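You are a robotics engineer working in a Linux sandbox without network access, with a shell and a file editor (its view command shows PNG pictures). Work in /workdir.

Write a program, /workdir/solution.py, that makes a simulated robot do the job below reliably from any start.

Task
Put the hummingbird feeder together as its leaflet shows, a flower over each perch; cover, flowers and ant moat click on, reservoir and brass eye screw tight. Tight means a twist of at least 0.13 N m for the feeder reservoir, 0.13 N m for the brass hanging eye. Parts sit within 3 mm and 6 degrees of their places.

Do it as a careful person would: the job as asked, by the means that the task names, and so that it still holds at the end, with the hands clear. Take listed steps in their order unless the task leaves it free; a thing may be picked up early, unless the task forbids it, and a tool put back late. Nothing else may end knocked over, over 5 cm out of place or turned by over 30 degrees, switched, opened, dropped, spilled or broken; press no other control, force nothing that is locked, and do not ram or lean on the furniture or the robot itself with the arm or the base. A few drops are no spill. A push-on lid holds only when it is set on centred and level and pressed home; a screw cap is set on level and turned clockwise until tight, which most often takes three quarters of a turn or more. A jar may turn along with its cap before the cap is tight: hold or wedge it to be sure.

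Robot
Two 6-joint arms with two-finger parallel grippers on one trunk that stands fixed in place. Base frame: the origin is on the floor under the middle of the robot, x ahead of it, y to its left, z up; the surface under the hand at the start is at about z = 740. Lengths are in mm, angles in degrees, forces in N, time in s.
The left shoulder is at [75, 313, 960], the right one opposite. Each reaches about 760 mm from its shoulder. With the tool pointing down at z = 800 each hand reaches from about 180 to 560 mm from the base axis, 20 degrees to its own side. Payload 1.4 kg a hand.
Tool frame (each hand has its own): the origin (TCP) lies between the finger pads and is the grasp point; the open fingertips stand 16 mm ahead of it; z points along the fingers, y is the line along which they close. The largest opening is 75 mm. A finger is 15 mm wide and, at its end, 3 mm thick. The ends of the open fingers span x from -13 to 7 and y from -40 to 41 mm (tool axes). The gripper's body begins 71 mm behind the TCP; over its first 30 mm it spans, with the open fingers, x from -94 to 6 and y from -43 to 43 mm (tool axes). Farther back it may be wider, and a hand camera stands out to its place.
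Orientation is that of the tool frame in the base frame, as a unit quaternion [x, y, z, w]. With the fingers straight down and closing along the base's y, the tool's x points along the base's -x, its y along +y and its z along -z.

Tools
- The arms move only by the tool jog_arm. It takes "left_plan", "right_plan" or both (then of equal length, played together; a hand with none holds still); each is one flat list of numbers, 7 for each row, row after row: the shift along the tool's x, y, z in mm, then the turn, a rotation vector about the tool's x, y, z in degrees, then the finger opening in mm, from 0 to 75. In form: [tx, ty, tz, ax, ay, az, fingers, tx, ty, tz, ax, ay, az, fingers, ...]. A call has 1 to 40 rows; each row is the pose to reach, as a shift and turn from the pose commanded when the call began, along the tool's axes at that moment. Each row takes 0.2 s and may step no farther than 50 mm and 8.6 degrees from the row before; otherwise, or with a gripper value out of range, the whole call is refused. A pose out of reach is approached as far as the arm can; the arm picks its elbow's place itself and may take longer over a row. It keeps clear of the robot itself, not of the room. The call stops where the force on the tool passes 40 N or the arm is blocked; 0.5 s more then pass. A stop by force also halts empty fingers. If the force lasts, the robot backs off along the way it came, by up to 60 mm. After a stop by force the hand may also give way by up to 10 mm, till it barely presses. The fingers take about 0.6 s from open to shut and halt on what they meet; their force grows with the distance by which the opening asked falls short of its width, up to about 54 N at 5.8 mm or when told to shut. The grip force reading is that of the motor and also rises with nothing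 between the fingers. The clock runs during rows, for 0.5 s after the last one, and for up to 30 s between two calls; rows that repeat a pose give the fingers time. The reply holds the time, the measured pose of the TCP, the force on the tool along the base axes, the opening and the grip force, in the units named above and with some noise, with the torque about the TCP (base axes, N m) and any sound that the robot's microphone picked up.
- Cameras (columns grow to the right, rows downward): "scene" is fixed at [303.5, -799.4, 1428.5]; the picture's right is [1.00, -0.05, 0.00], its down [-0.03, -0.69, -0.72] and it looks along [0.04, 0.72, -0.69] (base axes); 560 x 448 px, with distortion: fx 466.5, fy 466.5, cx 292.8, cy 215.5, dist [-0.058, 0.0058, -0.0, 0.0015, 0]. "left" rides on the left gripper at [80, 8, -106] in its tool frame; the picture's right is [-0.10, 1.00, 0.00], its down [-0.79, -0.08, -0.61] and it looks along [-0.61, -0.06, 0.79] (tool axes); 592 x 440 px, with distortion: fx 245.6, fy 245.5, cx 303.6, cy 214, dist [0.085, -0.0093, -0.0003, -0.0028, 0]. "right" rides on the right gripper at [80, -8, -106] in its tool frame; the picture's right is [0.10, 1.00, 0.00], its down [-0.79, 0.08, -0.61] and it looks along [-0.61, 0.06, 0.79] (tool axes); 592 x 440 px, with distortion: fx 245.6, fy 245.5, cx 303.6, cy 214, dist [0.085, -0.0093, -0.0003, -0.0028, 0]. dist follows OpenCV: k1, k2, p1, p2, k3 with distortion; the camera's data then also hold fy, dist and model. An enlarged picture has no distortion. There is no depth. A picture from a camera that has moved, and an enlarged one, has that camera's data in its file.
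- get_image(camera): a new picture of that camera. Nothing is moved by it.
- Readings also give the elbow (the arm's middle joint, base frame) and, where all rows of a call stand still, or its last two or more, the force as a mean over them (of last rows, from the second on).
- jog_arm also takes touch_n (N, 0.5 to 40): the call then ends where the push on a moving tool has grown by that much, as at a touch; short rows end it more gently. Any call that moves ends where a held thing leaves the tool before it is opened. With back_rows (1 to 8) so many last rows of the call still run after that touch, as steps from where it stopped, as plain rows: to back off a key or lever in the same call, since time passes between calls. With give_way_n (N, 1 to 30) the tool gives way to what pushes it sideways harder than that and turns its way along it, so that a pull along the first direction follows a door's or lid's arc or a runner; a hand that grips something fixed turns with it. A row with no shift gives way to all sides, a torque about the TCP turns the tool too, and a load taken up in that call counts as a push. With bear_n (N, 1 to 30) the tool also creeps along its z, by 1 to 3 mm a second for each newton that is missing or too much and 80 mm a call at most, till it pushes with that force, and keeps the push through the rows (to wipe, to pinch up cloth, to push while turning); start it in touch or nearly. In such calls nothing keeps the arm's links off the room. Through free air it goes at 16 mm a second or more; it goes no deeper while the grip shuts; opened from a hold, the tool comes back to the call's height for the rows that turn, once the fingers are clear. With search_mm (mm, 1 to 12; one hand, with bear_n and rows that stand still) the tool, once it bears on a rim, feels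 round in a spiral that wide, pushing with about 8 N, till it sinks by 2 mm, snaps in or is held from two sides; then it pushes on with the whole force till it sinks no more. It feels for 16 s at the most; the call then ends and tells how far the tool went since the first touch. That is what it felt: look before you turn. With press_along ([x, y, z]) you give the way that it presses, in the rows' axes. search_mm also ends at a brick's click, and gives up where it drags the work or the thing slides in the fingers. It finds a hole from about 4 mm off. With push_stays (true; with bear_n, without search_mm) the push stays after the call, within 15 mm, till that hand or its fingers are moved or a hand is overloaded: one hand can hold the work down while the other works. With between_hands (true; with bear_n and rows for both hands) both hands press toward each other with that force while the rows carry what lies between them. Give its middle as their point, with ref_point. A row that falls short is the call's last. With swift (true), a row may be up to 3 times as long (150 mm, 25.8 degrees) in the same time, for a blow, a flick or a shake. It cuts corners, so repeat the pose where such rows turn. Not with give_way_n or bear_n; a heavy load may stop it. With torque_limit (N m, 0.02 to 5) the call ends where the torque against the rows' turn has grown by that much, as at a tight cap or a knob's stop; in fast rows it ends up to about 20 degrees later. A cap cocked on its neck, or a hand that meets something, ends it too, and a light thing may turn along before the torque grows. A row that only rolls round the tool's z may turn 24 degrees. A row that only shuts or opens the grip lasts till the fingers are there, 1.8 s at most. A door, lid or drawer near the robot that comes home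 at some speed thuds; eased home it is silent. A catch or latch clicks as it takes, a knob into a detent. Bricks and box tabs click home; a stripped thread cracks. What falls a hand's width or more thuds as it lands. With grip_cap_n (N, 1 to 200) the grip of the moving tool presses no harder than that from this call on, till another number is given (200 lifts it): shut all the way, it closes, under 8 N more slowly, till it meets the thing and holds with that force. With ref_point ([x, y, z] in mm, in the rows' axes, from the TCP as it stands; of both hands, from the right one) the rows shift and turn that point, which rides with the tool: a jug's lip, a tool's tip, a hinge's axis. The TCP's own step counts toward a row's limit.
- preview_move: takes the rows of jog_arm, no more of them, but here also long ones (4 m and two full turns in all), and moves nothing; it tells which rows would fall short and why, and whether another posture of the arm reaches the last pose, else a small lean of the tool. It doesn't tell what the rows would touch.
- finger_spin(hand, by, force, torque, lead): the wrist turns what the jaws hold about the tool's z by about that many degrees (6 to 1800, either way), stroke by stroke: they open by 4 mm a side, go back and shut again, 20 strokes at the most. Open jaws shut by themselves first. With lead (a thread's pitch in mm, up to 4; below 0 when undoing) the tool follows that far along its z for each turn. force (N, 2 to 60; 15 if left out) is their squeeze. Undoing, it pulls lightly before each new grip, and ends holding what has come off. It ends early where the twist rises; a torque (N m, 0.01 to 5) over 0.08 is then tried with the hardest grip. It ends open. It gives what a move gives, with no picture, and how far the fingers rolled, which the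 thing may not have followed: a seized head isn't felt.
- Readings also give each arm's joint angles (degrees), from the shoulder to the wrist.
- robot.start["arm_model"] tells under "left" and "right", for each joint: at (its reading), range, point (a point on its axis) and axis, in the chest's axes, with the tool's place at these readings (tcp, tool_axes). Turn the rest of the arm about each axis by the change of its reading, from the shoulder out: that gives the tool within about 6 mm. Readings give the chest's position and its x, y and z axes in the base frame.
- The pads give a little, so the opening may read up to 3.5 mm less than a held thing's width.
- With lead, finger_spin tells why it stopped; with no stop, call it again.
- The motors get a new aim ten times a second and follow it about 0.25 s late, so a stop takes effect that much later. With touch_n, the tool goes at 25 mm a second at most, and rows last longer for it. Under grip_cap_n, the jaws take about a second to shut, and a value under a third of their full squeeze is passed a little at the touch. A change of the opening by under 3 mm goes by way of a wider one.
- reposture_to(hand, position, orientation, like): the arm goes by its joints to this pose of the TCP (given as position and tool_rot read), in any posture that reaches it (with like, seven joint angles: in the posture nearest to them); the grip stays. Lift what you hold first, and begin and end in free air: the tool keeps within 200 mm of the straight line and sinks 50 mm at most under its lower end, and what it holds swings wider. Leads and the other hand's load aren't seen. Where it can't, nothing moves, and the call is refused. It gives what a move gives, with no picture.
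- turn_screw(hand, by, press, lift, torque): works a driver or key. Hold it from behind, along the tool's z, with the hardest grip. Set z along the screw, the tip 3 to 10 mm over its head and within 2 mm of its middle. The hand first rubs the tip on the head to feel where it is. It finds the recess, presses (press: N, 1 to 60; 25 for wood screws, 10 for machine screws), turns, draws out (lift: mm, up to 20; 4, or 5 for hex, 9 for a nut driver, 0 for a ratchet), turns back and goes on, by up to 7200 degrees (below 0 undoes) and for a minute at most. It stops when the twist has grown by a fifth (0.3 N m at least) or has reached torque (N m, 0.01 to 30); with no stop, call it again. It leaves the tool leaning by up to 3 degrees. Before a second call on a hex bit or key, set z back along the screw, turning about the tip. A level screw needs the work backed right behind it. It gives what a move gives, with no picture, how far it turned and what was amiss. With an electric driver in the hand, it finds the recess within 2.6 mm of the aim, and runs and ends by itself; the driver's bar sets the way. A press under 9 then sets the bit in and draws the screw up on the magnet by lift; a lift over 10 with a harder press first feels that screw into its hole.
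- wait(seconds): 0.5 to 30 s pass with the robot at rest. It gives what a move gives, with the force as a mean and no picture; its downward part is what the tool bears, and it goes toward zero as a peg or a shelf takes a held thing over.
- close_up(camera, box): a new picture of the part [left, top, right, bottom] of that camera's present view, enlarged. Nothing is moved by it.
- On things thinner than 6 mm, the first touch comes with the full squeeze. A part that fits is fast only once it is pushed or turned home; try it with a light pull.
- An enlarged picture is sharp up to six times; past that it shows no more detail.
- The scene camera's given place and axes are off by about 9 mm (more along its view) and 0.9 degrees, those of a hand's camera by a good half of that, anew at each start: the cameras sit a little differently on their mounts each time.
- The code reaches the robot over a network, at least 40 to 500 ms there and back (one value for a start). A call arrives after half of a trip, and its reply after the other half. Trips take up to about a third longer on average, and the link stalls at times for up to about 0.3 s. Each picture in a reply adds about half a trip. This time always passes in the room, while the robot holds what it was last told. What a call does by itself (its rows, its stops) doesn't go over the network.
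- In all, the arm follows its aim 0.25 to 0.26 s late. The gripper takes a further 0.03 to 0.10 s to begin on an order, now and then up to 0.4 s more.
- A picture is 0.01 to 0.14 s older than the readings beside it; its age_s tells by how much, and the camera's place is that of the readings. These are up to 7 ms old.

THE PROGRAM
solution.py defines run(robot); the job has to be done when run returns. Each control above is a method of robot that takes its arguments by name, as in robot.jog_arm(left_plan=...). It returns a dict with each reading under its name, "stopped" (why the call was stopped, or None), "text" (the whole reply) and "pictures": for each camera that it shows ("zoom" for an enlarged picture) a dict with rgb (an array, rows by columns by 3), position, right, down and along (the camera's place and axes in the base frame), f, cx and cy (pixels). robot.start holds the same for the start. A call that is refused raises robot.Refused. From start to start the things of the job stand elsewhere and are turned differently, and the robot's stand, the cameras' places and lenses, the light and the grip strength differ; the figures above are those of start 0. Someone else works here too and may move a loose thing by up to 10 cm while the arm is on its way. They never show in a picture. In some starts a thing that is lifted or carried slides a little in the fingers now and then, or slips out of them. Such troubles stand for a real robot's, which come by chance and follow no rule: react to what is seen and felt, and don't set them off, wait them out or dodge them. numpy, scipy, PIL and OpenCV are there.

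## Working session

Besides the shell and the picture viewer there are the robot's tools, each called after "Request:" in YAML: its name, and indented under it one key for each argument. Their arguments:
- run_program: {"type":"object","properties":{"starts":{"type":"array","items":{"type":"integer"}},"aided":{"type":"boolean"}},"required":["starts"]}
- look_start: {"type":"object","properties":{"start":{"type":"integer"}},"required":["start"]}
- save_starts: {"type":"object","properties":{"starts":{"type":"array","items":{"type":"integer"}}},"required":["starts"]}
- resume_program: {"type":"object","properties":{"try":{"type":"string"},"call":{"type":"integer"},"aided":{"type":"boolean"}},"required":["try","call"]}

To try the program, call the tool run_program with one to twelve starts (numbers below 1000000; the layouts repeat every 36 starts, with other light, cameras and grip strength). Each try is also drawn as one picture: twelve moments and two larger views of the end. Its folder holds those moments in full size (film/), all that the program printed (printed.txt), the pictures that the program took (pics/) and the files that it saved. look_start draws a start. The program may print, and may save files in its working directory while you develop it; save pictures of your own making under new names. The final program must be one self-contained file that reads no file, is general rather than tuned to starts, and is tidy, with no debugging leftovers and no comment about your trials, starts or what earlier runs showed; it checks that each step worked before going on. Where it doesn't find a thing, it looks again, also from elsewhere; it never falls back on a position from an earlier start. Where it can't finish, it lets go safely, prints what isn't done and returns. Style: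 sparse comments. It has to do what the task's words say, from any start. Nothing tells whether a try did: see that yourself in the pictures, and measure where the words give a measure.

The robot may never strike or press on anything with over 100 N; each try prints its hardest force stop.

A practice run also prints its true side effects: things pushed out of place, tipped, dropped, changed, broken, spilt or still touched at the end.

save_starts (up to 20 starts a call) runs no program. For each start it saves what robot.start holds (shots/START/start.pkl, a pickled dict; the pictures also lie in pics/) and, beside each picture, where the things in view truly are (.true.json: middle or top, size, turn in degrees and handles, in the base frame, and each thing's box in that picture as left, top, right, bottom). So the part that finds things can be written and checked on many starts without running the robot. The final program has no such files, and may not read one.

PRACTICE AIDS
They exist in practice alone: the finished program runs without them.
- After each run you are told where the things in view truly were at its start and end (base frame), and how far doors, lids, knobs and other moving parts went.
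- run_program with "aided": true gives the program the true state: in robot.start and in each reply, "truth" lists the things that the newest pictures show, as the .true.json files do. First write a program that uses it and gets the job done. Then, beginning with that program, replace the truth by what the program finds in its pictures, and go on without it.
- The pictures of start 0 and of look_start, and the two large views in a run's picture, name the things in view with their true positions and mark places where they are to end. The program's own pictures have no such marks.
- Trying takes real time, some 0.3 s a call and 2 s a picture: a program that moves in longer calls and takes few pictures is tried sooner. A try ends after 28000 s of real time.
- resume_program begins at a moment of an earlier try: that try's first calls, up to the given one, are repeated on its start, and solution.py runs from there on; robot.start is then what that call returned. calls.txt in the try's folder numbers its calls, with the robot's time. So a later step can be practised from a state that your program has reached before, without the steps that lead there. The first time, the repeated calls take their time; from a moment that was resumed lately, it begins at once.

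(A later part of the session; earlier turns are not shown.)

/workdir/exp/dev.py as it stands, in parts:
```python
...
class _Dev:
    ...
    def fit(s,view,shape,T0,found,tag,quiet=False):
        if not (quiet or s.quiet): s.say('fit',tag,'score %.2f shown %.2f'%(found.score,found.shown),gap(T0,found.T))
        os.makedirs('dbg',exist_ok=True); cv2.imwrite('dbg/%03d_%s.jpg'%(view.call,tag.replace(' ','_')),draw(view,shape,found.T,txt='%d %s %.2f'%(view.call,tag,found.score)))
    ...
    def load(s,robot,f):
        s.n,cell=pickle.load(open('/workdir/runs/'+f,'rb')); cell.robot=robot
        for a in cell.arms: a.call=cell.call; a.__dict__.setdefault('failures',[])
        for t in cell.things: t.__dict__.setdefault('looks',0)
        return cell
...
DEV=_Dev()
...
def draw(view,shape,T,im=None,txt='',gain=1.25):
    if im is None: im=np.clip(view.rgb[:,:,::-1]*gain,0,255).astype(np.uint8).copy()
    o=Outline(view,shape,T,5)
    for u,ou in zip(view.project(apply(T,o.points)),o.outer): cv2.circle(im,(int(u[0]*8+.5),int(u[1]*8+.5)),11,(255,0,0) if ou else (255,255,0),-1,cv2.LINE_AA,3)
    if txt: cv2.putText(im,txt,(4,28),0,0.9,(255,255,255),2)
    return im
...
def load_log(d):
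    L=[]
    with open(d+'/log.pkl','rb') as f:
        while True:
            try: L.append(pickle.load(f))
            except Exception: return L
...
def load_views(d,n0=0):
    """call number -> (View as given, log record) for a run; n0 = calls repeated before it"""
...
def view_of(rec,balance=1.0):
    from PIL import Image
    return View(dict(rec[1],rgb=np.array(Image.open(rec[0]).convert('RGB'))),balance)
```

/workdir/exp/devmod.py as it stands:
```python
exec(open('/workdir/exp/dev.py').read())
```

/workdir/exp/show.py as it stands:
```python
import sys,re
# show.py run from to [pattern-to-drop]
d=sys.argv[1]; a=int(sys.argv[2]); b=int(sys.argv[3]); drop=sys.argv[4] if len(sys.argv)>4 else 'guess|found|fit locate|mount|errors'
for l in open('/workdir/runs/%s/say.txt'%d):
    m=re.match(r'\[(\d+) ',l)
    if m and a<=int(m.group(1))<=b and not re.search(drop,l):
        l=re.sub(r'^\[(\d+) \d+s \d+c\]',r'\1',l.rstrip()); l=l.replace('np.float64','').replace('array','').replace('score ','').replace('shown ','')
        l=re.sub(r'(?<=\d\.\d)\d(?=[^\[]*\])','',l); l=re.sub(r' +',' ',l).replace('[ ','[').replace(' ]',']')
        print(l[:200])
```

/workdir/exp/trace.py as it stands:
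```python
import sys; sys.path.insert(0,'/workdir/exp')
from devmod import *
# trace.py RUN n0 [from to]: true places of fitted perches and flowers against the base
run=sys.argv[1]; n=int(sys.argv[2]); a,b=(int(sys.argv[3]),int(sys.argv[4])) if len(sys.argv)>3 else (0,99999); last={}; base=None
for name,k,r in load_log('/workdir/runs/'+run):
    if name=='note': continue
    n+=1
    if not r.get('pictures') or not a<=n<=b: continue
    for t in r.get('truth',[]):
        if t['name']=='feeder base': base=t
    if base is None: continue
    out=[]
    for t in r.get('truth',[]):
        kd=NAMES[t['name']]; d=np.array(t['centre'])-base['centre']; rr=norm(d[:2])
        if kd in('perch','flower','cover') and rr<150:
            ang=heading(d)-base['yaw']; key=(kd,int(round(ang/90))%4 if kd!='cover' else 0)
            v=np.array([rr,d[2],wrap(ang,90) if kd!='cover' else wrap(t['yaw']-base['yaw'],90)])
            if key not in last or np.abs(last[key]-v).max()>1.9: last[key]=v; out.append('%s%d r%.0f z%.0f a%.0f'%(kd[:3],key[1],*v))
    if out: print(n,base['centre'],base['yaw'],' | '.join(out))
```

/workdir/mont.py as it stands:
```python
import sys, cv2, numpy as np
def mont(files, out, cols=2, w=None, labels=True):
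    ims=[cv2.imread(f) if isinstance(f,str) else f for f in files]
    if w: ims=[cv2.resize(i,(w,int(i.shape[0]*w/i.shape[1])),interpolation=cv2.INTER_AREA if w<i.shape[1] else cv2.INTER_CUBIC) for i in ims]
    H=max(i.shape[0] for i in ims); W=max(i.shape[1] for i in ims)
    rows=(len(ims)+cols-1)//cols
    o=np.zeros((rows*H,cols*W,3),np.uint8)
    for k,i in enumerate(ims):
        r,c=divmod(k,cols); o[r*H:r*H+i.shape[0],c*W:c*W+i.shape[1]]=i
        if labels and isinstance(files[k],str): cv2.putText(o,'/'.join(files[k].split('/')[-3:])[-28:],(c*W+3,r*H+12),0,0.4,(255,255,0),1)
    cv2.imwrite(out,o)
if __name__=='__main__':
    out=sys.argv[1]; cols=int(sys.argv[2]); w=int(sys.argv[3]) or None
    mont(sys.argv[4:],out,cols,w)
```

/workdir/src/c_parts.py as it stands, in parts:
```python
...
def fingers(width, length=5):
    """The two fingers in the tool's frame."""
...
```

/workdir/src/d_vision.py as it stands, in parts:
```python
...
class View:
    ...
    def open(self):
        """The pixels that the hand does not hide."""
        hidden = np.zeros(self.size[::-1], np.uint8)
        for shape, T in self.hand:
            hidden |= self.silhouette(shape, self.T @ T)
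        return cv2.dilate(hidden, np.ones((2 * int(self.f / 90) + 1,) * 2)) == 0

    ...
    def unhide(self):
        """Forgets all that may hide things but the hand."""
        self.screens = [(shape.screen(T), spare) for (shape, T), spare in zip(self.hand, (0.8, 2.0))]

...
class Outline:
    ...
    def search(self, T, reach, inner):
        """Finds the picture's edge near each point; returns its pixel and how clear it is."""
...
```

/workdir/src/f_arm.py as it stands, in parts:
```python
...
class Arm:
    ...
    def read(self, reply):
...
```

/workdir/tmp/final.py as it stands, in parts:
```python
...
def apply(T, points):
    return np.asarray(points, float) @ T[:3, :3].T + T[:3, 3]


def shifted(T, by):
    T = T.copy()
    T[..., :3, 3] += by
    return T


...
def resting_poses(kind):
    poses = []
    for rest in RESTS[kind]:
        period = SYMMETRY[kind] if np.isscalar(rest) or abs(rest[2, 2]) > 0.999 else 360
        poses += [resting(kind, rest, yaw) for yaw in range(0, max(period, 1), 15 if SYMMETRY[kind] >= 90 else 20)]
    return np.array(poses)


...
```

```bash
cd /workdir && ls runs/045_start0/dbg | tr '\n' ' '; python3 mont.py tmp/m.png 4 480 runs/045_start0/dbg/{139_base,171_held_perch,175_base,195_held_perch,259_held_perch,330_held_perch,331_base,368_held_perch}.jpg; python3 exp/trace.py 045_start0 0 140 390
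```

```text
049_locate_base.jpg 052_locate_base.jpg 055_locate_base.jpg 058_locate_base.jpg 061_locate_base.jpg 065_locate_base.jpg 068_locate_base.jpg 071_locate_base.jpg 074_locate_base.jpg 078_locate_cover.jpg 081_cover.jpg 084_cover.jpg 087_at.jpg 090_held_cover.jpg 093_held_cover.jpg 094_base.jpg 099_base.jpg 111_base.jpg 111_holes.jpg 112_seated_cover.jpg 116_locate_perch.jpg 120_perch.jpg 124_perch.jpg 128_at.jpg 131_held_perch.jpg 134_held_perch.jpg 135_base.jpg 139_base.jpg 151_base.jpg 152_seated_perch.jpg 155_locate_perch.jpg 156_locate_flower.jpg 159_perch.jpg 162_perch.jpg 165_at.jpg 168_held_perch.jpg 171_held_perch.jpg 172_base.jpg 175_base.jpg 183_track.jpg 195_held_perch.jpg 196_track.jpg 208_track.jpg 217_track.jpg 224_held_perch.jpg 225_track.jpg 236_track.jpg 247_track.jpg 259_held_perch.jpg 260_track.jpg 271_track.jpg 283_track.jpg 294_held_perch.jpg 295_track.jpg 307_track.jpg 318_track.jpg 330_held_perch.jpg 331_base.jpg 345_track.jpg 356_track.jpg 368_held_perch.jpg 369_track.jpg 388_held_perch.jpg 430_locate_base.jpg 431_base.jpg 432_seated_reservoir.jpg 435_base.jpg 438_base.jpg 444_at.jpg 447_held_base.jpg 450_held_base.jpg 458_locate_base.jpg 462_locate_perch.jpg 465_perch.jpg 468_perch.jpg 471_at.jpg 474_held_perch.jpg 477_held_perch.jpg 478_base.jpg 481_base.jpg 492_track.jpg 504_base.jpg 505_seated_perch.jpg 508_locate_perch.jpg 511_perch.jpg 512_locate_perch.jpg 515_perch.jpg 516_locate_perch.jpg 519_perch.jpg 520_locate_perch.jpg 523_perch.jpg 524_locate_perch.jpg 527_perch.jpg 528_locate_perch.jpg 531_perch.jpg 532_locate_perch.jpg 535_perch.jpg 536_locate_perch.jpg 573_locate_base.jpg 574_base.jpg 575_seated_reservoir.jpg 579_locate_perch.jpg 582_perch.jpg 583_locate_perch.jpg 586_perch.jpg 587_locate_perch.jpg 624_locate_base.jpg 625_base.jpg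 626_seated_reservoir.jpg 630_locate_perch.jpg 633_perch.jpg 634_locate_perch.jpg 671_locate_base.jpg 672_base.jpg 673_seated_reservoir.jpg 677_locate_perch.jpg 680_perch.jpg 681_locate_perch.jpg 684_perch.jpg 685_locate_perch.jpg 688_perch.jpg 689_locate_perch.jpg 692_perch.jpg 693_locate_perch.jpg 696_perch.jpg 697_locate_perch.jpg 700_perch.jpg 701_locate_perch.jpg 704_perch.jpg 705_locate_perch.jpg 151 [453.0, 11.0, 754.0] -98.0 per0 r85 z3 a-0 | cov0 r0 z24 a2 | flo3 r137 z-4 a-3
171 [453.0, 11.0, 754.0] -98.0 per1 r80 z46 a4
175 [453.0, 11.0, 754.0] -98.0 per1 r85 z20 a-1
183 [453.0, 11.0, 754.0] -98.0 per1 r84 z16 a-1
195 [453.0, 11.0, 754.0] -98.0 per1 r85 z17 a1
224 [453.0, 11.0, 754.0] -98.0 per1 r90 z17 a2
236 [453.0, 11.0, 754.0] -98.0 per1 r85 z17 a2
247 [453.0, 11.0, 754.0] -99.0 per1 r82 z17 a3
283 [451.0, 11.0, 754.0] -99.0 per1 r85 z17 a2 | flo3 r135 z-4 a-3
294 [451.0, 11.0, 754.0] -99.0 per1 r82 z16 a1
330 [449.0, 11.0, 754.0] -99.0 flo3 r133 z-4 a-3
345 [448.0, 12.0, 754.0] -99.0 per1 r84 z17 a1
388 [445.0, 12.0, 754.0] -99.0 flo3 r129 z-4 a-3
```

View /workdir/tmp/m.png

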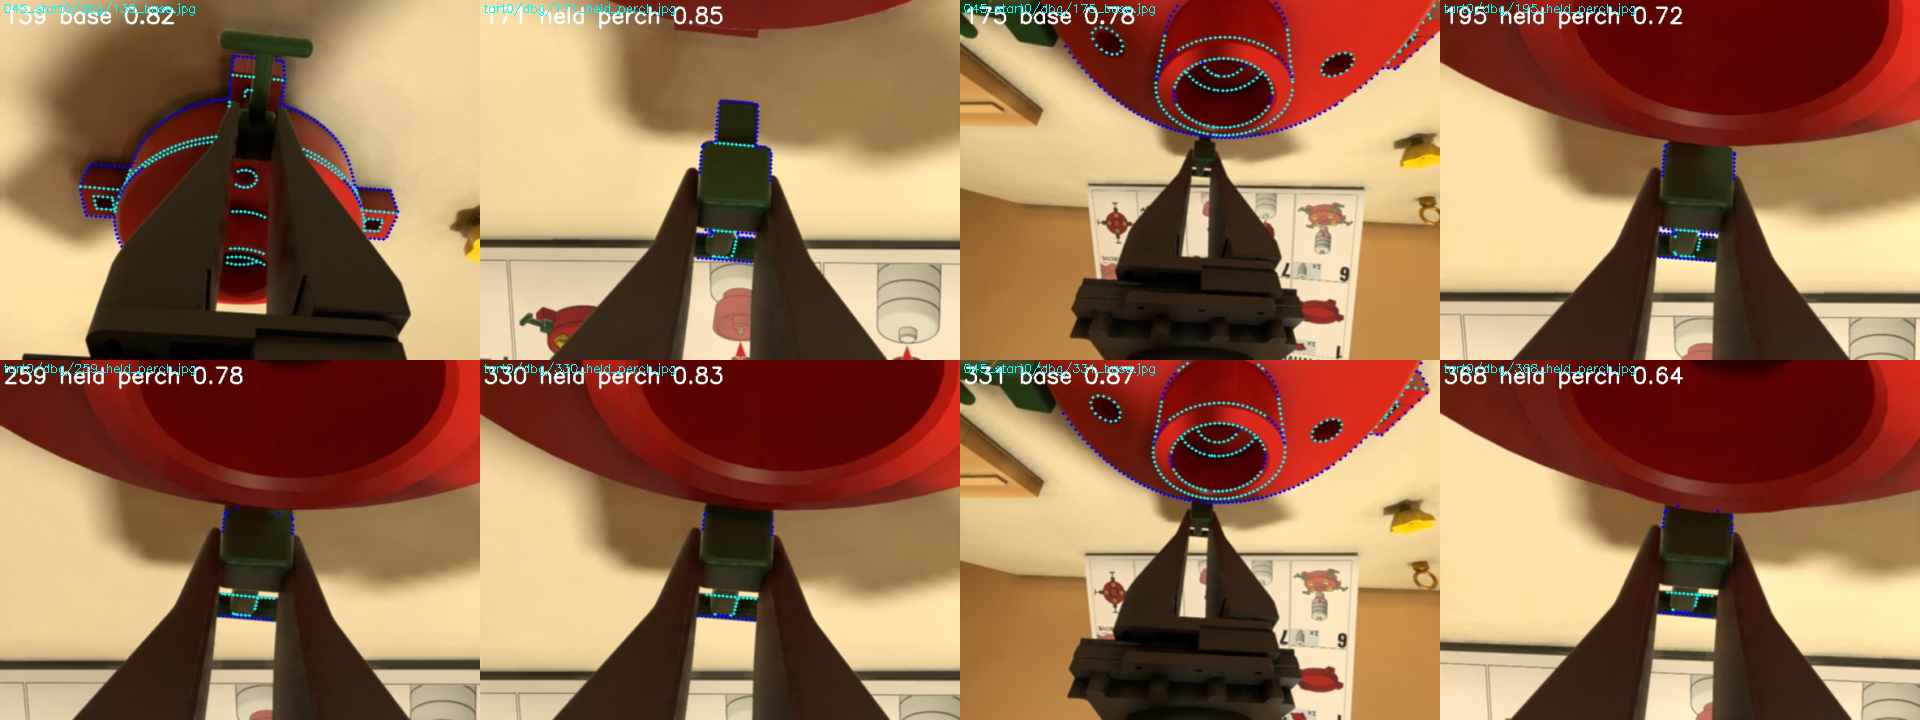

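```bash
cd /workdir && cat > exp/pk.py <<'E'
import sys,re,glob
for d in sorted(sum([glob.glob('/workdir/runs/'+p) for p in sys.argv[1:]],[])):
    plan=None; n=0; out=[]
    for l in open(d+'/say.txt'):
        m=re.search(r'plan (\w+) .*cost ([\d.]+) (\w+) lean (-?\d+) w ([\d.]+) open [\d.]+ tool (\d+) > (\d+)',l)
        if m: plan=m.groups(); n=0
        if ' peck ' in l: n+=1
        if (' down ' in l or 'did not find' in l) and plan: out.append('%s(%s,c%.0f):%d%s'%(plan[0][:2],plan[3],float(plan[1]),n,'X' if 'did not' in l else ''))
    print(d.split('/')[-1][4:],' '.join(out))
E
python3 exp/pk.py '045_*'; python3 exp/show.py 045_start0 505 545 'found|mount|errors|settle|fit track|route' | head -50; python3 mont.py tmp/m.png 4 400 runs/045_start0/dbg/{508_locate_perch,511_perch,512_locate_perch,515_perch,583_locate_perch,586_perch,587_locate_perch,634_locate_perch}.jpg
```

```text
start0 co(0,c1):1 pe(0,c4):1 pe(-30,c9):18X pe(-30,c9):18 ba(0,c1):0 pe(0,c5):2
start10 co(0,c1):1 pe(0,c4):3 ba(0,c0):0 pe(10,c2):1 pe(0,c1):1
start11 ba(0,c0):0 co(0,c0):1 pe(-10,c2):9 pe(0,c5):1 pe(-30,c20):0 pe(0,c2):1 pe(0,c5):2
start12 co(0,c1):0 ba(0,c1):0 co(0,c0):0 co(0,c0):1 pe(-10,c2):2 pe(-30,c19):0 pe(0,c2):7 pe(0,c4):5 pe(-20,c18):0 pe(-10,c3):5 fl(0,c1):1 fl(-10,c2):1 fl(0,c1):1 fl(0,c1):1
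start16 co(0,c0):1 pe(0,c4):1 pe(0,c4):1 pe(30,c14):0 pe(0,c4):7 pe(-40,c17):0 pe(0,c2):1 fl(0,c1):1 fl(0,c2):1 fl(0,c4):1 fl(-20,c6):1 re(0,c1):9 mo(-10,c1):1 ey(20,c4):2
start17 co(0,c1):0 ba(-40,c16):0 ba(0,c0):0 co(0,c1):1 pe(-10,c6):4 pe(-60,c22):0 pe(-10,c6):1 pe(-20,c18):0 pe(-10,c8):5 ba(0,c1):0 ba(0,c1):0 pe(-40,c28):0 pe(-10,c6):5 fl(-20,c4):1 fl(10,c3):1 fl(20,c11):3 fl(0,c12):0 fl(-10,c2):1 ba(0,c1):0 re(-40,c13):1 mo(-40,c18):0 mo(-10,c1):1 ey(-20,c3):1
start2 ba(0,c0):0 co(0,c1):1 pe(-20,c10):3 pe(-50,c15):0 pe(-10,c2):13 pe(0,c3):1 pe(-20,c9):2 fl(10,c2):1 fl(-10,c2):1 fl(0,c1):1 fl(0,c1):2 re(-10,c1):1 mo(-20,c3):5 ey(-20,c3):2
start3 co(0,c1):1 pe(0,c2):2 pe(-20,c4):6 ba(0,c1):0 ba(0,c0):0
start4 co(-30,c14):1 pe(0,c4):3 pe(10,c16):0 pe(-10,c5):0
start5 co(0,c1):1 pe(-40,c22):0 pe(-10,c2):2 pe(0,c4):7 pe(20,c12):0 pe(-10,c2):2 pe(20,c14):0 pe(-20,c4):2 fl(-10,c2):9
start6 co(0,c3):1 pe(-50,c15):0 pe(-10,c2):1 pe(-20,c4):1 pe(0,c2):4 pe(0,c4):1 fl(10,c4):0 fl(-10,c2):1 ba(0,c1):0 fl(0,c1):1 fl(-20,c4):1 fl(0,c2):4 re(0,c0):1 mo(30,c7):1 ey(-10,c2):1
start7 co(10,c2):1 pe(0,c4):1 pe(-20,c4):2 pe(-20,c4):5 ba(10,c3):0 pe(0,c3):1 pe(0,c5):1 fl(0,c1):9 fl(-10,c2):1 fl(0,c3):18X fl(0,c3):18
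505 fit seated perch 0.99 0.82 [0.4 -0.1 1.3 3.8 2.1 -0.0]
505 shows perch 0.78 0.84
505 ===== perch
508 guess 0.70 z 20.7 -> 0.51 overlap 0.83
508 guess 0.68 z 22.5 -> 0.58 overlap 0.80
508 guess 0.49 z 11.9 -> 0.35 overlap 0.52
508 guess 0.41 z 13.0 -> 0.20 overlap 0.40
508 fit locate perch 0.58 1.00 [-0.7 4.9 3.2 -12.2 86.1 4.5]
508 plan perch [565. -345. 752.] tilt 91 cost 35.4 right lean -100 w 45 open 67 tool 13 > 13 VIA [320. -63.]
511 fit perch 0.44 1.00 [-0.9 -2.2 -0.8 -0.2 0.2 5.2]
512 guess 0.73 z 11.9 -> 0.67 overlap 0.88
512 guess 0.68 z 20.7 -> 0.37 overlap 0.71
512 guess 0.65 z 13.0 -> 0.28 overlap 0.60
512 guess 0.62 z 22.5 -> 0.42 overlap 0.71
512 fit locate perch 0.67 1.00 [-0.8 -2.5 -1.1 8.6 -83.6 -10.1]
512 plan perch [569. -346. 748.] tilt 24 cost 14.1 right lean 30 w 14 open 36 tool 6 > 7 VIA [462. -63.]
515 fit perch 0.12 1.00 [-1.7 -0.7 -0.0 -0.1 0.0 -1.4]
516 guess 0.65 z 22.5 -> 0.53 overlap 0.76
516 guess 0.62 z 20.7 -> 0.50 overlap 0.73
516 guess 0.48 z 11.9 -> 0.47 overlap 0.60
516 guess 0.42 z 14.4 -> 0.42 overlap 0.52
516 fit locate perch 0.53 1.00 [-0.6 -1.3 3.0 5.1 83.0 -1.7]
516 plan perch [560. -347. 753.] tilt 91 cost 35.3 right lean -100 w 45 open 59 tool 15 > 15 VIA [320. -63.]
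519 fit perch 0.22 1.00 [-1.5 2.0 -0.2 -0.0 -0.0 6.7]
520 guess 0.73 z 11.9 -> 0.61 overlap 0.81
520 guess 0.66 z 14.4 -> 0.48 overlap 0.70
520 guess 0.65 z 20.7 -> 0.48 overlap 0.67
520 guess 0.65 z 22.5 -> 0.51 overlap 0.67
520 fit locate perch 0.61 1.00 [-1.8 2.7 -0.8 0.2 -84.1 5.1]
520 plan perch [569. -345. 748.] tilt 25 cost 13.7 right lean 30 w 14 open 36 tool 6 > 7 VIA [462. -63.]
523 fit perch 0.14 1.00 [-2.9 -1.8 0.1 0.1 -0.1 -0.7]
524 guess 0.66 z 22.5 -> 0.51 overlap 0.75
524 guess 0.59 z 20.7 -> 0.47 overlap 0.73
524 guess 0.44 z 14.4 -> 0.43 overlap 0.53
524 guess 0.44 z 11.9 -> 0.47 overlap 0.61
524 fit locate perch 0.51 1.00 [0.4 -3.1 3.4 2.3 82.9 -5.1]
524 plan perch [560. -348. 753.] tilt 91 cost 35.5 right lean -100 w 45 open 59 tool 16 > 16 VIA [320. -63.]
527 fit perch 0.22 1.00 [1.0 0.8 -0.6 -0.0 0.0 5.4]
528 guess 0.74 z 11.9 -> 0.55 overlap 0.85
528 guess 0.67 z 13.0 -> 0.59 overlap 0.84
528 guess 0.67 z 20.7 -> 0.47 overlap 0.67
528 guess 0.66 z 14.4 -> 0.46 overlap 0.69
528 fit locate perch 0.59 1.00 [2.9 4.0 -6.6 -26.4 -82.8 3.4]
528 plan perch [568. -345. 750.] tilt 10 cost 10.8 right lean 0 w 14 open 36 tool 10 > 0
531 fit perch 0.14 1.00 [-0.0 -0.8 0. -0.0 0.1 -3.3]
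532 guess 0.63 z 22.5 -> 0.44 overlap 0.72
532 guess 0.58 z 20.7 -> 0.31 overlap 0.53
532 guess 0.49 z 6.9 -> 0.21 overlap 0.48
532 guess 0.48 z 11.9 -> 0.32 overlap 0.44
532 fit locate perch 0.44 1.00 [-1.0 -3.2 2.8 25.6 80.2 -6.2]
```

View /workdir/tmp/m.png

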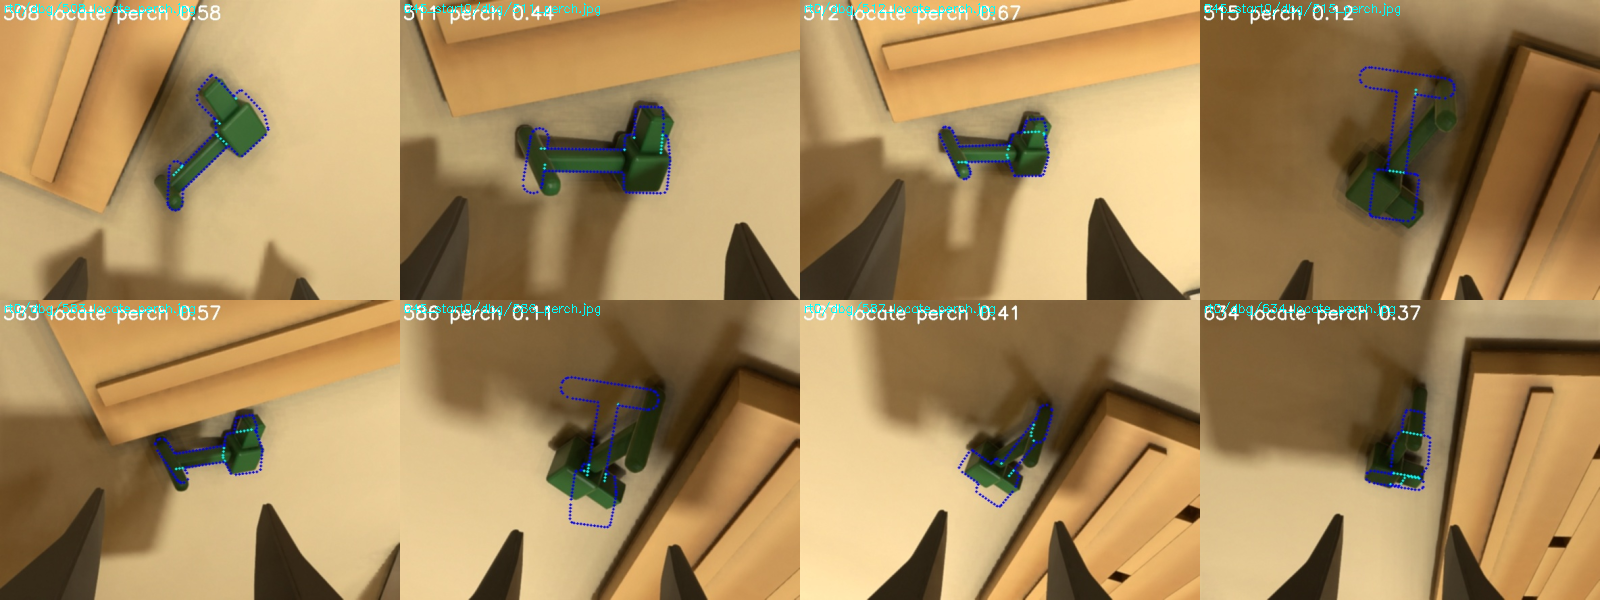

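```bash
cd /workdir && cat tmp/t1.py; cat > exp/rv.py <<'E'
import sys; sys.path.insert(0,'/workdir/exp')
from devmod import *
def views_of(run,calls,cell):
    V=load_views(run); notes={k['call']:k for name,tag,k in load_log('/workdir/runs/'+run) if name=='note' and tag=='view'}
    out=[]
    for n in calls:
        k=notes[n]; arm=[a for a in cell.arms if a.hand==k['hand']][0]
        v=view_of(V[n],arm.balance); v.T=k['T']; eye=inv(k['tool'])@k['T']
        v.hand=[(fingers(max(k['width'],0)),inv(eye)),(PALM,inv(eye))]; v.unhide(); v.arm=arm; v.bent=k['bent']; v.call=n; v.truth=V[n][2].get('truth',[]); v.tool=k['tool']; out.append(v)
    return out
def state(run,n):
    fs=sorted(int(re.findall(r'state_(\d+)',f)[0]) for f in glob.glob('/workdir/runs/%s/state_*.pkl'%run))
    return DEV.load(None,'%s/state_%d.pkl'%(run,max([k for k in fs if k<=n],default=fs[0])))
def sheet(ims,cols=4,w=400,f='/workdir/tmp/m.png'):
    ims=[cv2.resize(i,(w,w*3//4),interpolation=cv2.INTER_AREA) for i in ims]; ims+=[0*ims[0]]*(-len(ims)%cols)
    cv2.imwrite(f,np.vstack([np.hstack(ims[i:i+cols]) for i in range(0,len(ims),cols)]))
E
cat > tmp/a1.py <<'E'
exec(open('/workdir/exp/rv.py').read())
c=state('045_start0',536); vs=views_of('045_start0',[508,511,515,586,634],c)
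print([t for t in vs[0].truth if t['name']=='perch'])
sh=SHAPES['perch']; res=[]
mid=np.array([562,-345,752.])
for v in vs[:1]:
    for T in resting_poses('perch')[72:]:
        T=shifted(T,(562,-345,0))
        f=fit([v],sh,T,6,(12,12,8,25,25,25),12); res.append((f.score,f.T))
res.sort(key=lambda r:-r[0])
for s,T in res[:4]: print(round(s,2),apply(T,sh.middle),T[2,:3],apply(T,sh.shell)[:,2].min())
T=res[0][1]; ims=[]
for v in vs:
    f=fit([v],sh,T,5,(8,8,8,15,15,15),12); print(f.score,gap(T,f.T),f.T[2,:3]); ims.append(draw(v,sh,f.T,gain=1.6))
sheet(ims,3,560)
print([ (r[2].round(2) if not np.isscalar(r) else r) for r in RESTS['perch']])
E
python3 tmp/a1.py
```

```text
import sys; sys.path.insert(0,'/workdir/exp')
from devmod import *
os.chdir('/workdir/tmp')
for run,st,calls in (('043_start16',677,(676,677,717)),('043_start2',118,(118,))):
    c=DEV.load(None,'%s/state_%d.pkl'%(run,st)); V=load_views(run)
    notes={k['call']:k for n,t,k in load_log('/workdir/runs/'+run) if n=='note' and t=='view'}
    for n in calls:
        k=notes[n]; arm=[a for a in c.arms if a.hand==k['hand']][0]
        v=view_of(V[n],arm.balance); v.T=k['T']; v.hand=[(fingers(k['width']),inv(arm.eye)),(PALM,inv(arm.eye))]; v.unhide(); c.screen(v,c.base)
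        t=time.process_time(); r=c.base_fits(v,45); print(n,[(round(w,2),gap(c.base.T,f.T)) for w,f in r],'%.2fs'%(time.process_time()-t))
        cv2.imwrite('b%d.jpg'%n,draw(v,c.base.shape,max(r,key=lambda x:x[0])[1].T))
[{'name': 'perch', 'centre': [417.0, -461.0, 747.0], 'size': [45.0, 30.0, 26.0], 'yaw': -153.0, 'tilt': 23, 'foot_top_z': [726.0, 768.0]}, {'name': 'perch', 'centre': [553.0, -342.0, 751.0], 'size': [45.0, 30.0, 26.0], 'yaw': -111.0, 'tilt': 90, 'foot_top_z': [732.0, 771.0]}, {'name': 'perch', 'centre': [420.0, 74.0, 757.0], 'size': [45.0, 30.0, 26.0], 'yaw': -60.0, 'tilt': 4, 'foot_top_z': [743.0, 772.0]}, {'name': 'perch', 'centre': [452.0, 190.0, 757.0], 'size': [45.0, 30.0, 26.0], 'yaw': 30.0, 'tilt': 4, 'foot_top_z': [743.0, 772.0]}]
0.88 [ 564.49 -345.29  754.16] [ 0.2  -0.98 -0.01] 743.0839158950854
0.88 [ 564.49 -345.29  754.17] [ 0.2  -0.98 -0.01] 743.1017590891951
0.88 [ 564.52 -345.3   754.1 ] [ 0.2  -0.98 -0.01] 743.0295057850439
0.88 [ 564.5  -345.3   754.14] [ 0.2  -0.98 -0.01] 743.0618461008522
0.8477936474099339 [ 0.1  -0.06 -0.28 -0.19 -0.04 -0.06] [ 0.2  -0.98 -0.01]
0.9985792571544551 [-0.63 -0.87  0.06 -1.06  0.23 -0.45] [ 0.22 -0.98 -0.01]
0.8364327979712595 [-3.44 -1.35 -0.9  -1.05 -0.1  -0.44] [ 0.22 -0.98 -0.  ]
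0.9655313910545754 [-3.34  0.86 -1.31 -0.87 -0.62  0.11] [ 0.21 -0.98  0.01]
0.8887700534759359 [-3.31  1.14 -2.64 -1.03 -0.38  0.37] [ 0.21 -0.98  0.  ]
[array([-0.39,  0.  ,  0.92]), array([ 0.14,  0.  , -0.99]), array([1., 0., 0.]), 13.0, array([-0.22, -0.95,  0.22]), array([-0.22, -0.97,  0.  ]), array([-0.22,  0.95,  0.22]), array([-0.22,  0.97,  0.  ])]
```

View /workdir/tmp/m.png

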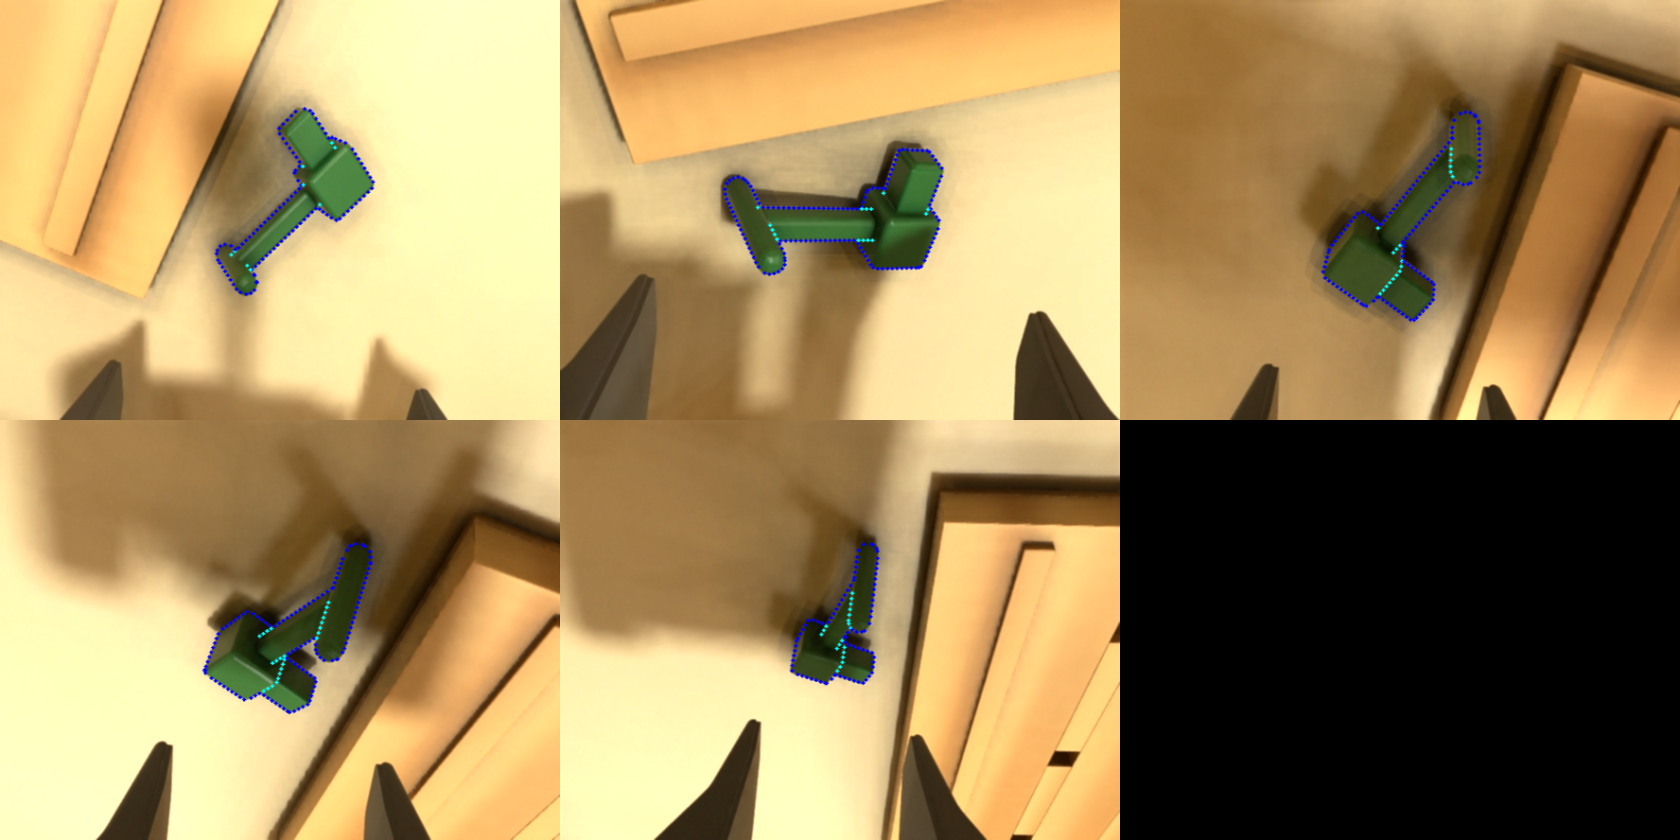

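```bash
cd /workdir && python3 exp/show.py 045_start10 112 420 'guess|mount|errors|settle|fit track|route|shows|fit seated res|fit held|fit perch|fit base' | cut -c1-190; python3 exp/trace.py 045_start10 0 280 320
```

```text
115 fit locate perch 0.98 1.00 [0.6 -0.6 -1.6 -0.9 1.0 6.6]
116 fit locate flower 0.26 0.44 [-3.9 10.6 3.8 15.3 61.9 -98.8]
116 plan perch [303. -295. 747.] tilt 23 cost 3.8 right lean 0 w 14 open 36 tool 23 > 0
126 at grasp [-1.0 -0.0 -0.2 -0.0 0.2 0.1]
128 gripped 12.9 of 14.0
142 peck perch [0. 0.] rise -0.0 [1.7 1.6 3.5] [-1.2 -0.9 -2.0] [-1.1 -0.8 -2.5] F [1. 0.6 7.2]
152 peck perch [0.5 0.2] rise 1.3 [1.2 0.7 1.1] [-0.0 -0.3 -0.6] [-0.1 -0.4 -1.1] F [-0.6 -0.1 6.6]
154 hold 0.15, other 0.71
162 peck perch [0. 0.] rise -0.0 [-9.1 -7.5 -13.7] [-7.5 -6.2 -15.8] F [0.6 0.1 2.5]
163 down [-9.3 -7.6 -2.1 2.7 -3.4 -0.3] [-0.1 -0.4 -2.]
164 push 2 [-9.1 -7.5 -2.8 2.8 -3.5 -0.3] [0.6 0.6 1.9] 0
170 fit seated perch 0.45 0.74 [-0.6 0.8 -0.4 2.5 0.1 2.1]
170 ===== perch
170 TROUBLE no hand can get there easiest:84 < viewpoint:94 < visit:59 < examine:165 < fetch:122 < fit_part:135
203 found reservoir [((0.21), ([314., 290., 802.])), ((0.06), ([329., 349., 768.]))]
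206 fit locate base 0.96 0.96 [1.7 -0.5 -0.0 -0.1 -0.3 -0.3]
208 found perch [((0.26), ([328., -390., 747.])), ((0.16), ([230., -358., 747.])), ((0.08), ([477., -529., 758.])), ((0.02), ([264., -114., 747.])), ((0.0), ([437., -484., 755.]))]
208 found flower [((1.21), ([515., -6., 750.])), ((1.19), ([529., -81., 750.])), ((0.6), ([419., -459., 750.])), ((0.26), ([514., 11., 757.])), ((0.16), ([239., -290., 750.]))]
208 found gasket [((0.69), ([474., 332., 743.])), ((0.1), ([492., 138., 743.]))]
208 found reservoir [((0.2), ([314., 290., 802.])), ((0.06), ([329., 349., 768.]))]
208 found moat [((2.15), ([587., 245., 761.])), ((0.05), ([390., -58., 761.]))]
208 found eye [((0.07), ([503., 71., 760.])), ((0.01), ([524., -268., 760.]))]
208 move base [290. 0.] 10.6 for 13.3 []
208 plan base [348. -67. 767.] tilt 0 cost 0.5 right lean 0 w 42 open 64 tool 0 > 0
217 at grasp [-0.2 -0.3 0.6 0.4 1.1 -0.3]
219 gripped 41.3 of 42.0
227 set down base [290. 0.] [-0. 0.0 -0.3 0.1 0.0 -0.1] [1.5 0.8 5.7]
233 fit locate base 0.98 0.95 [-1.0 1.6 0.8 -0.1 -0.0 0.0]
233 ===== perch
233 TROUBLE no hand can get there easiest:84 < viewpoint:94 < visit:59 < examine:165 < fetch:122 < fit_part:135
266 found reservoir [((0.18), ([301., 299., 802.])), ((0.04), ([224., -56., 768.]))]
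269 fit locate base 0.97 0.96 [2.8 -1.2 -0.3 0.2 0. -0.3]
271 found perch [((0.72), ([335., -389., 747.])), ((0.56), ([237., -350., 747.])), ((0.33), ([487., -533., 747.])), ((0.28), ([251., -118., 747.])), ((0.04), ([329., -358., 762.]))]
271 found flower [((1.29), ([528., -81., 750.])), ((1.16), ([517., 6., 750.])), ((0.47), ([424., -466., 750.])), ((0.34), ([528., -63., 757.])), ((0.24), ([240., -287., 750.]))]
271 found gasket [((1.03), ([476., 333., 743.])), ((0.03), ([656., 164., 743.]))]
271 found reservoir [((0.18), ([301., 299., 802.])), ((0.04), ([223., -55., 768.]))]
271 found moat [((1.62), ([595., 255., 761.])), ((0.0), ([468., -256., 765.]))]
271 found eye [((0.04), ([499., 71., 760.])), ((0.01), ([387., -469., 760.]))]
271 base stays 8.2
271 ===== perch
274 fit locate perch 0.81 1.00 [-0.9 -3.0 -9.4 9.6 -16.3 -0.9]
274 plan perch [251. -121. 743.] tilt 4 cost 2.1 right lean 10 w 14 open 36 tool 14 > 10
283 at grasp [-0.7 -0.8 -0.1 -0.6 0.6 0.0]
285 gripped 13.1 of 14.0
291 hold 0.74, other 0.86
300 peck perch [0. 0.] rise -0.0 [2.1 1.3 5.0] [-0.8 -0.2 -1.1] [-0.4 -0. -3.9] F [1. 0.2 4.5]
301 down [-0.4 0.2 6.4 -0.3 0.1 0.1] [0.2 -1.2 5.]
302 push 2 [-1.1 -0.2 6.7 -0.4 0.2 0.1] [-0.3 -0.5 5.] 0
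308 fit seated perch 0.12 0.90 [0.4 -0.2 0.2 -0.0 -0.1 0.0]
308 TROUBLE the perch is not on its seat check_fit:171 < fit_part:159 < step:344 < assemble:369
341 found reservoir [((0.1), ([310., 311., 802.])), ((0.01), ([343., 252., 768.]))]
344 fit locate base 0.97 1.00 [0.3 1.1 -0.3 0.1 -0.1 -0.1]
346 found perch [((0.35), ([334., -387., 747.])), ((0.33), ([234., -356., 747.])), ((0.32), ([385., -48., 747.])), ((0.27), ([489., -537., 747.])), ((0.0), ([434., -471., 747.]))]
346 found flower [((1.73), ([529., -77., 750.])), ((1.57), ([515., -1., 750.])), ((0.68), ([424., -466., 750.])), ((0.17), ([238., -288., 750.])), ((0.1), ([527., -58., 757.]))]
346 found gasket [((0.71), ([475., 334., 743.])), ((0.09), ([491., 139., 743.]))]
346 found reservoir [((0.1), ([310., 311., 802.])), ((0.01), ([343., 252., 768.]))]
346 found moat [((1.59), ([594., 253., 761.])), ((0.04), ([589., 223., 764.]))]
346 found eye [((0.17), ([502., 66., 760.])), ((0.03), ([606., -660., 747.]))]
346 base stays 8.2
346 ===== perch
349 fit locate perch 0.84 1.00 [1.8 -5.5 -10.0 2.4 -18.7 10.4]
349 plan perch [388. -51. 742.] tilt 4 cost 1.4 right lean 0 w 14 open 23 tool 4 > 0
356 at grasp [-0.4 -0.3 0.5 0.0 0.1 -0.1]
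358 gripped 13.0 of 14.0
360 hold 0.63, other 0.63
363 hold 0.67, other 0.68
374 peck perch [0. 0.] rise -0.0 [1.9 1.5 4.7] [-0.7 -0.5 -1.3] [-0.5 -0.5 -6.3] F [-0.5 0. 1.1]
375 down [-0.8 -0.7 1.4 -0.2 0.2 0.4] [1.5 -1.1 5.4]
376 push 2 [-1.0 -0.9 1.3 -0.2 0.2 0.4] [1. 0. 5.9] 0
382 fit seated perch 0.25 0.77 [0.7 -1.4 1.3 3.5 -1.2 3.9]
382 ===== perch
382 TROUBLE no hand can get there easiest:84 < viewpoint:94 < visit:59 < examine:165 < fetch:122 < fit_part:135
415 found reservoir [((0.22), ([313., 291., 802.])), ((0.07), ([330., 349., 768.]))]
418 fit locate base 0.96 0.96 [1.8 -0.4 -0.3 0.0 -0.0 -0.3]
420 found perch [((0.25), ([334., -388., 747.])), ((0.19), ([233., -357., 747.])), ((0.08), ([480., -529., 759.])), ((0.04), ([371., -48., 747.])), ((0.0), ([421., -478., 754.]))]
420 found flower [((1.4), ([516., -2., 750.])), ((1.15), ([530., -78., 750.])), ((0.55), ([423., -464., 750.])), ((0.17), ([238., -290., 750.])), ((0.05), ([495., -537., 749.]))]
420 found gasket [((0.68), ([472., 328., 743.])), ((0.15), ([484., 153., 743.]))]
420 found reservoir [((0.22), ([313., 291., 802.])), ((0.07), ([330., 349., 768.]))]
420 found moat [((2.18), ([586., 245., 761.])), ((0.08), ([587., 213., 761.]))]
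420 found eye [((0.04), ([502., 72., 760.])), ((0.01), ([524., -268., 760.]))]
420 base stays 8.2
420 ===== perch
420 TROUBLE no hand can get there easiest:84 < viewpoint:94 < visit:59 < examine:165 < fetch:122 < fit_part:135
280 [297.0, 2.0, 754.0] -30.0 per3 r125 z-3 a13 | cov0 r0 z24 a1
287 [297.0, 2.0, 754.0] -30.0 per3 r123 z42 a12
291 [297.0, 2.0, 754.0] -30.0 per0 r86 z55 a-3
294 [297.0, 2.0, 754.0] -30.0 per0 r84 z35 a0
307 [297.0, 3.0, 754.0] -30.0 per0 r114 z-3 a3
```

```bash
cd /workdir && ls shots | tr '\n' ' '; python3 - <<'E'
import glob,json,collections,pickle
C=collections.defaultdict(set)
for d in glob.glob('shots/*'):
    s=int(d.split('/')[1])
    for f in glob.glob(d+'/**/*.true.json',recursive=True):
        j=json.load(open(f)); j=j['things'] if isinstance(j,dict) and 'things' in j else j
        for t in j:
            C[t['name'],t.get('tilt'),round(t['centre'][2])].add(s)
for k in sorted(C,key=str): print(k,sorted(C[k])[:12],len(C[k]))
E
```

```text
0 1 10 11 12 13 14 15 16 17 18 19 2 3 4 5 6 7 8 9 ('ant moat', 0, 761) [0, 1, 2, 3, 4, 5, 6, 7, 8, 9, 10, 11] 20
('bottle stand', 0, 748) [0, 2, 3, 5, 6, 7, 8, 9, 10, 11, 12, 13] 17
('brass hanging eye', 0, 761) [0, 1, 2, 3, 4, 5, 6, 7, 8, 9, 10, 11] 20
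('drying board', 0, 749) [0, 1, 2, 3, 4, 5, 6, 7, 8, 9, 10, 11] 20
('feeder base', 0, 754) [0, 1, 2, 3, 4, 5, 6, 7, 8, 9, 10, 11] 20
('feeder cover', 0, 756) [0, 1, 2, 3, 4, 5, 6, 7, 8, 9, 10, 11] 20
('feeder flower', 0, 750) [0, 1, 2, 3, 4, 5, 6, 7, 8, 9, 10, 11] 20
('feeder flower', 0, 757) [10] 1
('feeder flower', 57, 749) [14] 1
('feeder flower', 58, 749) [3, 4, 7] 3
('feeder leaflet', 0, 873) [11] 1
('feeder reservoir', 0, 802) [0, 1, 2, 3, 4, 5, 6, 7, 8, 9, 10, 11] 20
('perch', 0, 757) [14] 1
('perch', 2, 754) [4, 19] 2
('perch', 23, 747) [0, 1, 2, 3, 4, 5, 6, 7, 8, 9, 10, 11] 20
('perch', 3, 754) [19] 1
('perch', 90, 751) [0, 3, 9, 10] 4
('rubber gasket', 0, 743) [0, 1, 2, 3, 4, 5, 6, 7, 8, 9, 10, 11] 20
```

```bash
cd /workdir && python3 exp/show.py 045_start10 128 170 'mount|errors|route' | cut -c1-190;  python3 exp/show.py 045_start10 272 300 'mount|errors|route' | cut -c1-190; cd runs/045_start10/dbg; python3 /workdir/mont.py /workdir/tmp/m.png 5 400 $(ls | awk -F_ '($1>=130 && $1<=170)||($1>=272&&$1<=308)')
```

```text
128 gripped 12.9 of 14.0
130 fit held perch 0.95 0.80 [0.1 0.3 -0.9 -0.1 0.7 0.4]
133 fit held perch 0.78 0.80 [-0.0 -0.1 -0.2 0.7 -0.2 0.1]
134 fit base 0.79 0.60 [2.2 -1.9 -0.8 -0.5 1.1 0.0]
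137 fit base 0.79 0.55 [-0.4 1.5 0.0 0.3 -0.2 0.3]
142 peck perch [0. 0.] rise -0.0 [1.7 1.6 3.5] [-1.2 -0.9 -2.0] [-1.1 -0.8 -2.5] F [1. 0.6 7.2]
144 fit track 0.73 0.51 [1.1 1.0 0. -0. -0. -0.1]
152 peck perch [0.5 0.2] rise 1.3 [1.2 0.7 1.1] [-0.0 -0.3 -0.6] [-0.1 -0.4 -1.1] F [-0.6 -0.1 6.6]
154 hold 0.15, other 0.71
154 fit held perch 0.71 0.69 [1.8 0.2 15.0 0.9 -6.6 -0.3]
155 fit base 0.82 0.54 [1.0 0.7 1.1 0.0 -0.4 -0.1]
162 peck perch [0. 0.] rise -0.0 [-9.1 -7.5 -13.7] [-7.5 -6.2 -15.8] F [0.6 0.1 2.5]
163 down [-9.3 -7.6 -2.1 2.7 -3.4 -0.3] [-0.1 -0.4 -2.]
164 push 2 [-9.1 -7.5 -2.8 2.8 -3.5 -0.3] [0.6 0.6 1.9] 0
169 fit base 0.84 0.82 [-4.5 -4.4 -1.2 -0.3 0.1 0.5]
170 fit seated perch 0.45 0.74 [-0.6 0.8 -0.4 2.5 0.1 2.1]
170 shows perch 0.85 0.61
170 ===== perch
170 TROUBLE no hand can get there easiest:84 < viewpoint:94 < visit:59 < examine:165 < fetch:122 < fit_part:135
274 guess 0.68 z 11.9 -> 0.70 overlap 0.80
274 guess 0.64 z 14.4 -> 0.77 overlap 0.82
274 guess 0.61 z 13.0 -> 0.81 overlap 0.84
274 guess 0.43 z 20.7 -> 0.17 overlap 0.49
274 fit locate perch 0.81 1.00 [-0.9 -3.0 -9.4 9.6 -16.3 -0.9]
274 plan perch [251. -121. 743.] tilt 4 cost 2.1 right lean 10 w 14 open 36 tool 14 > 10
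277 fit perch 0.89 1.00 [-1.9 0.8 -1. -0.3 0.1 0.5]
280 fit perch 0.84 1.00 [1.3 -0.0 -0.5 -0.2 0.3 -0.1]
283 at grasp [-0.7 -0.8 -0.1 -0.6 0.6 0.0]
285 gripped 13.1 of 14.0
287 fit held perch 0.76 0.61 [-1.2 1. -0.1 -0.1 -0.6 -0.9]
291 hold 0.74, other 0.86
291 fit held perch 0.86 0.63 [-3.0 0.0 5.1 0.6 -5.9 1.]
292 fit base 0.93 0.72 [-1.9 0.2 -0.8 0.1 0.4 0.3]
294 fit base 0.93 0.69 [-0.0 -0.7 -0.0 0.4 0.6 -0.0]
300 peck perch [0. 0.] rise -0.0 [2.1 1.3 5.0] [-0.8 -0.2 -1.1] [-0.4 -0. -3.9] F [1. 0.2 4.5]
```

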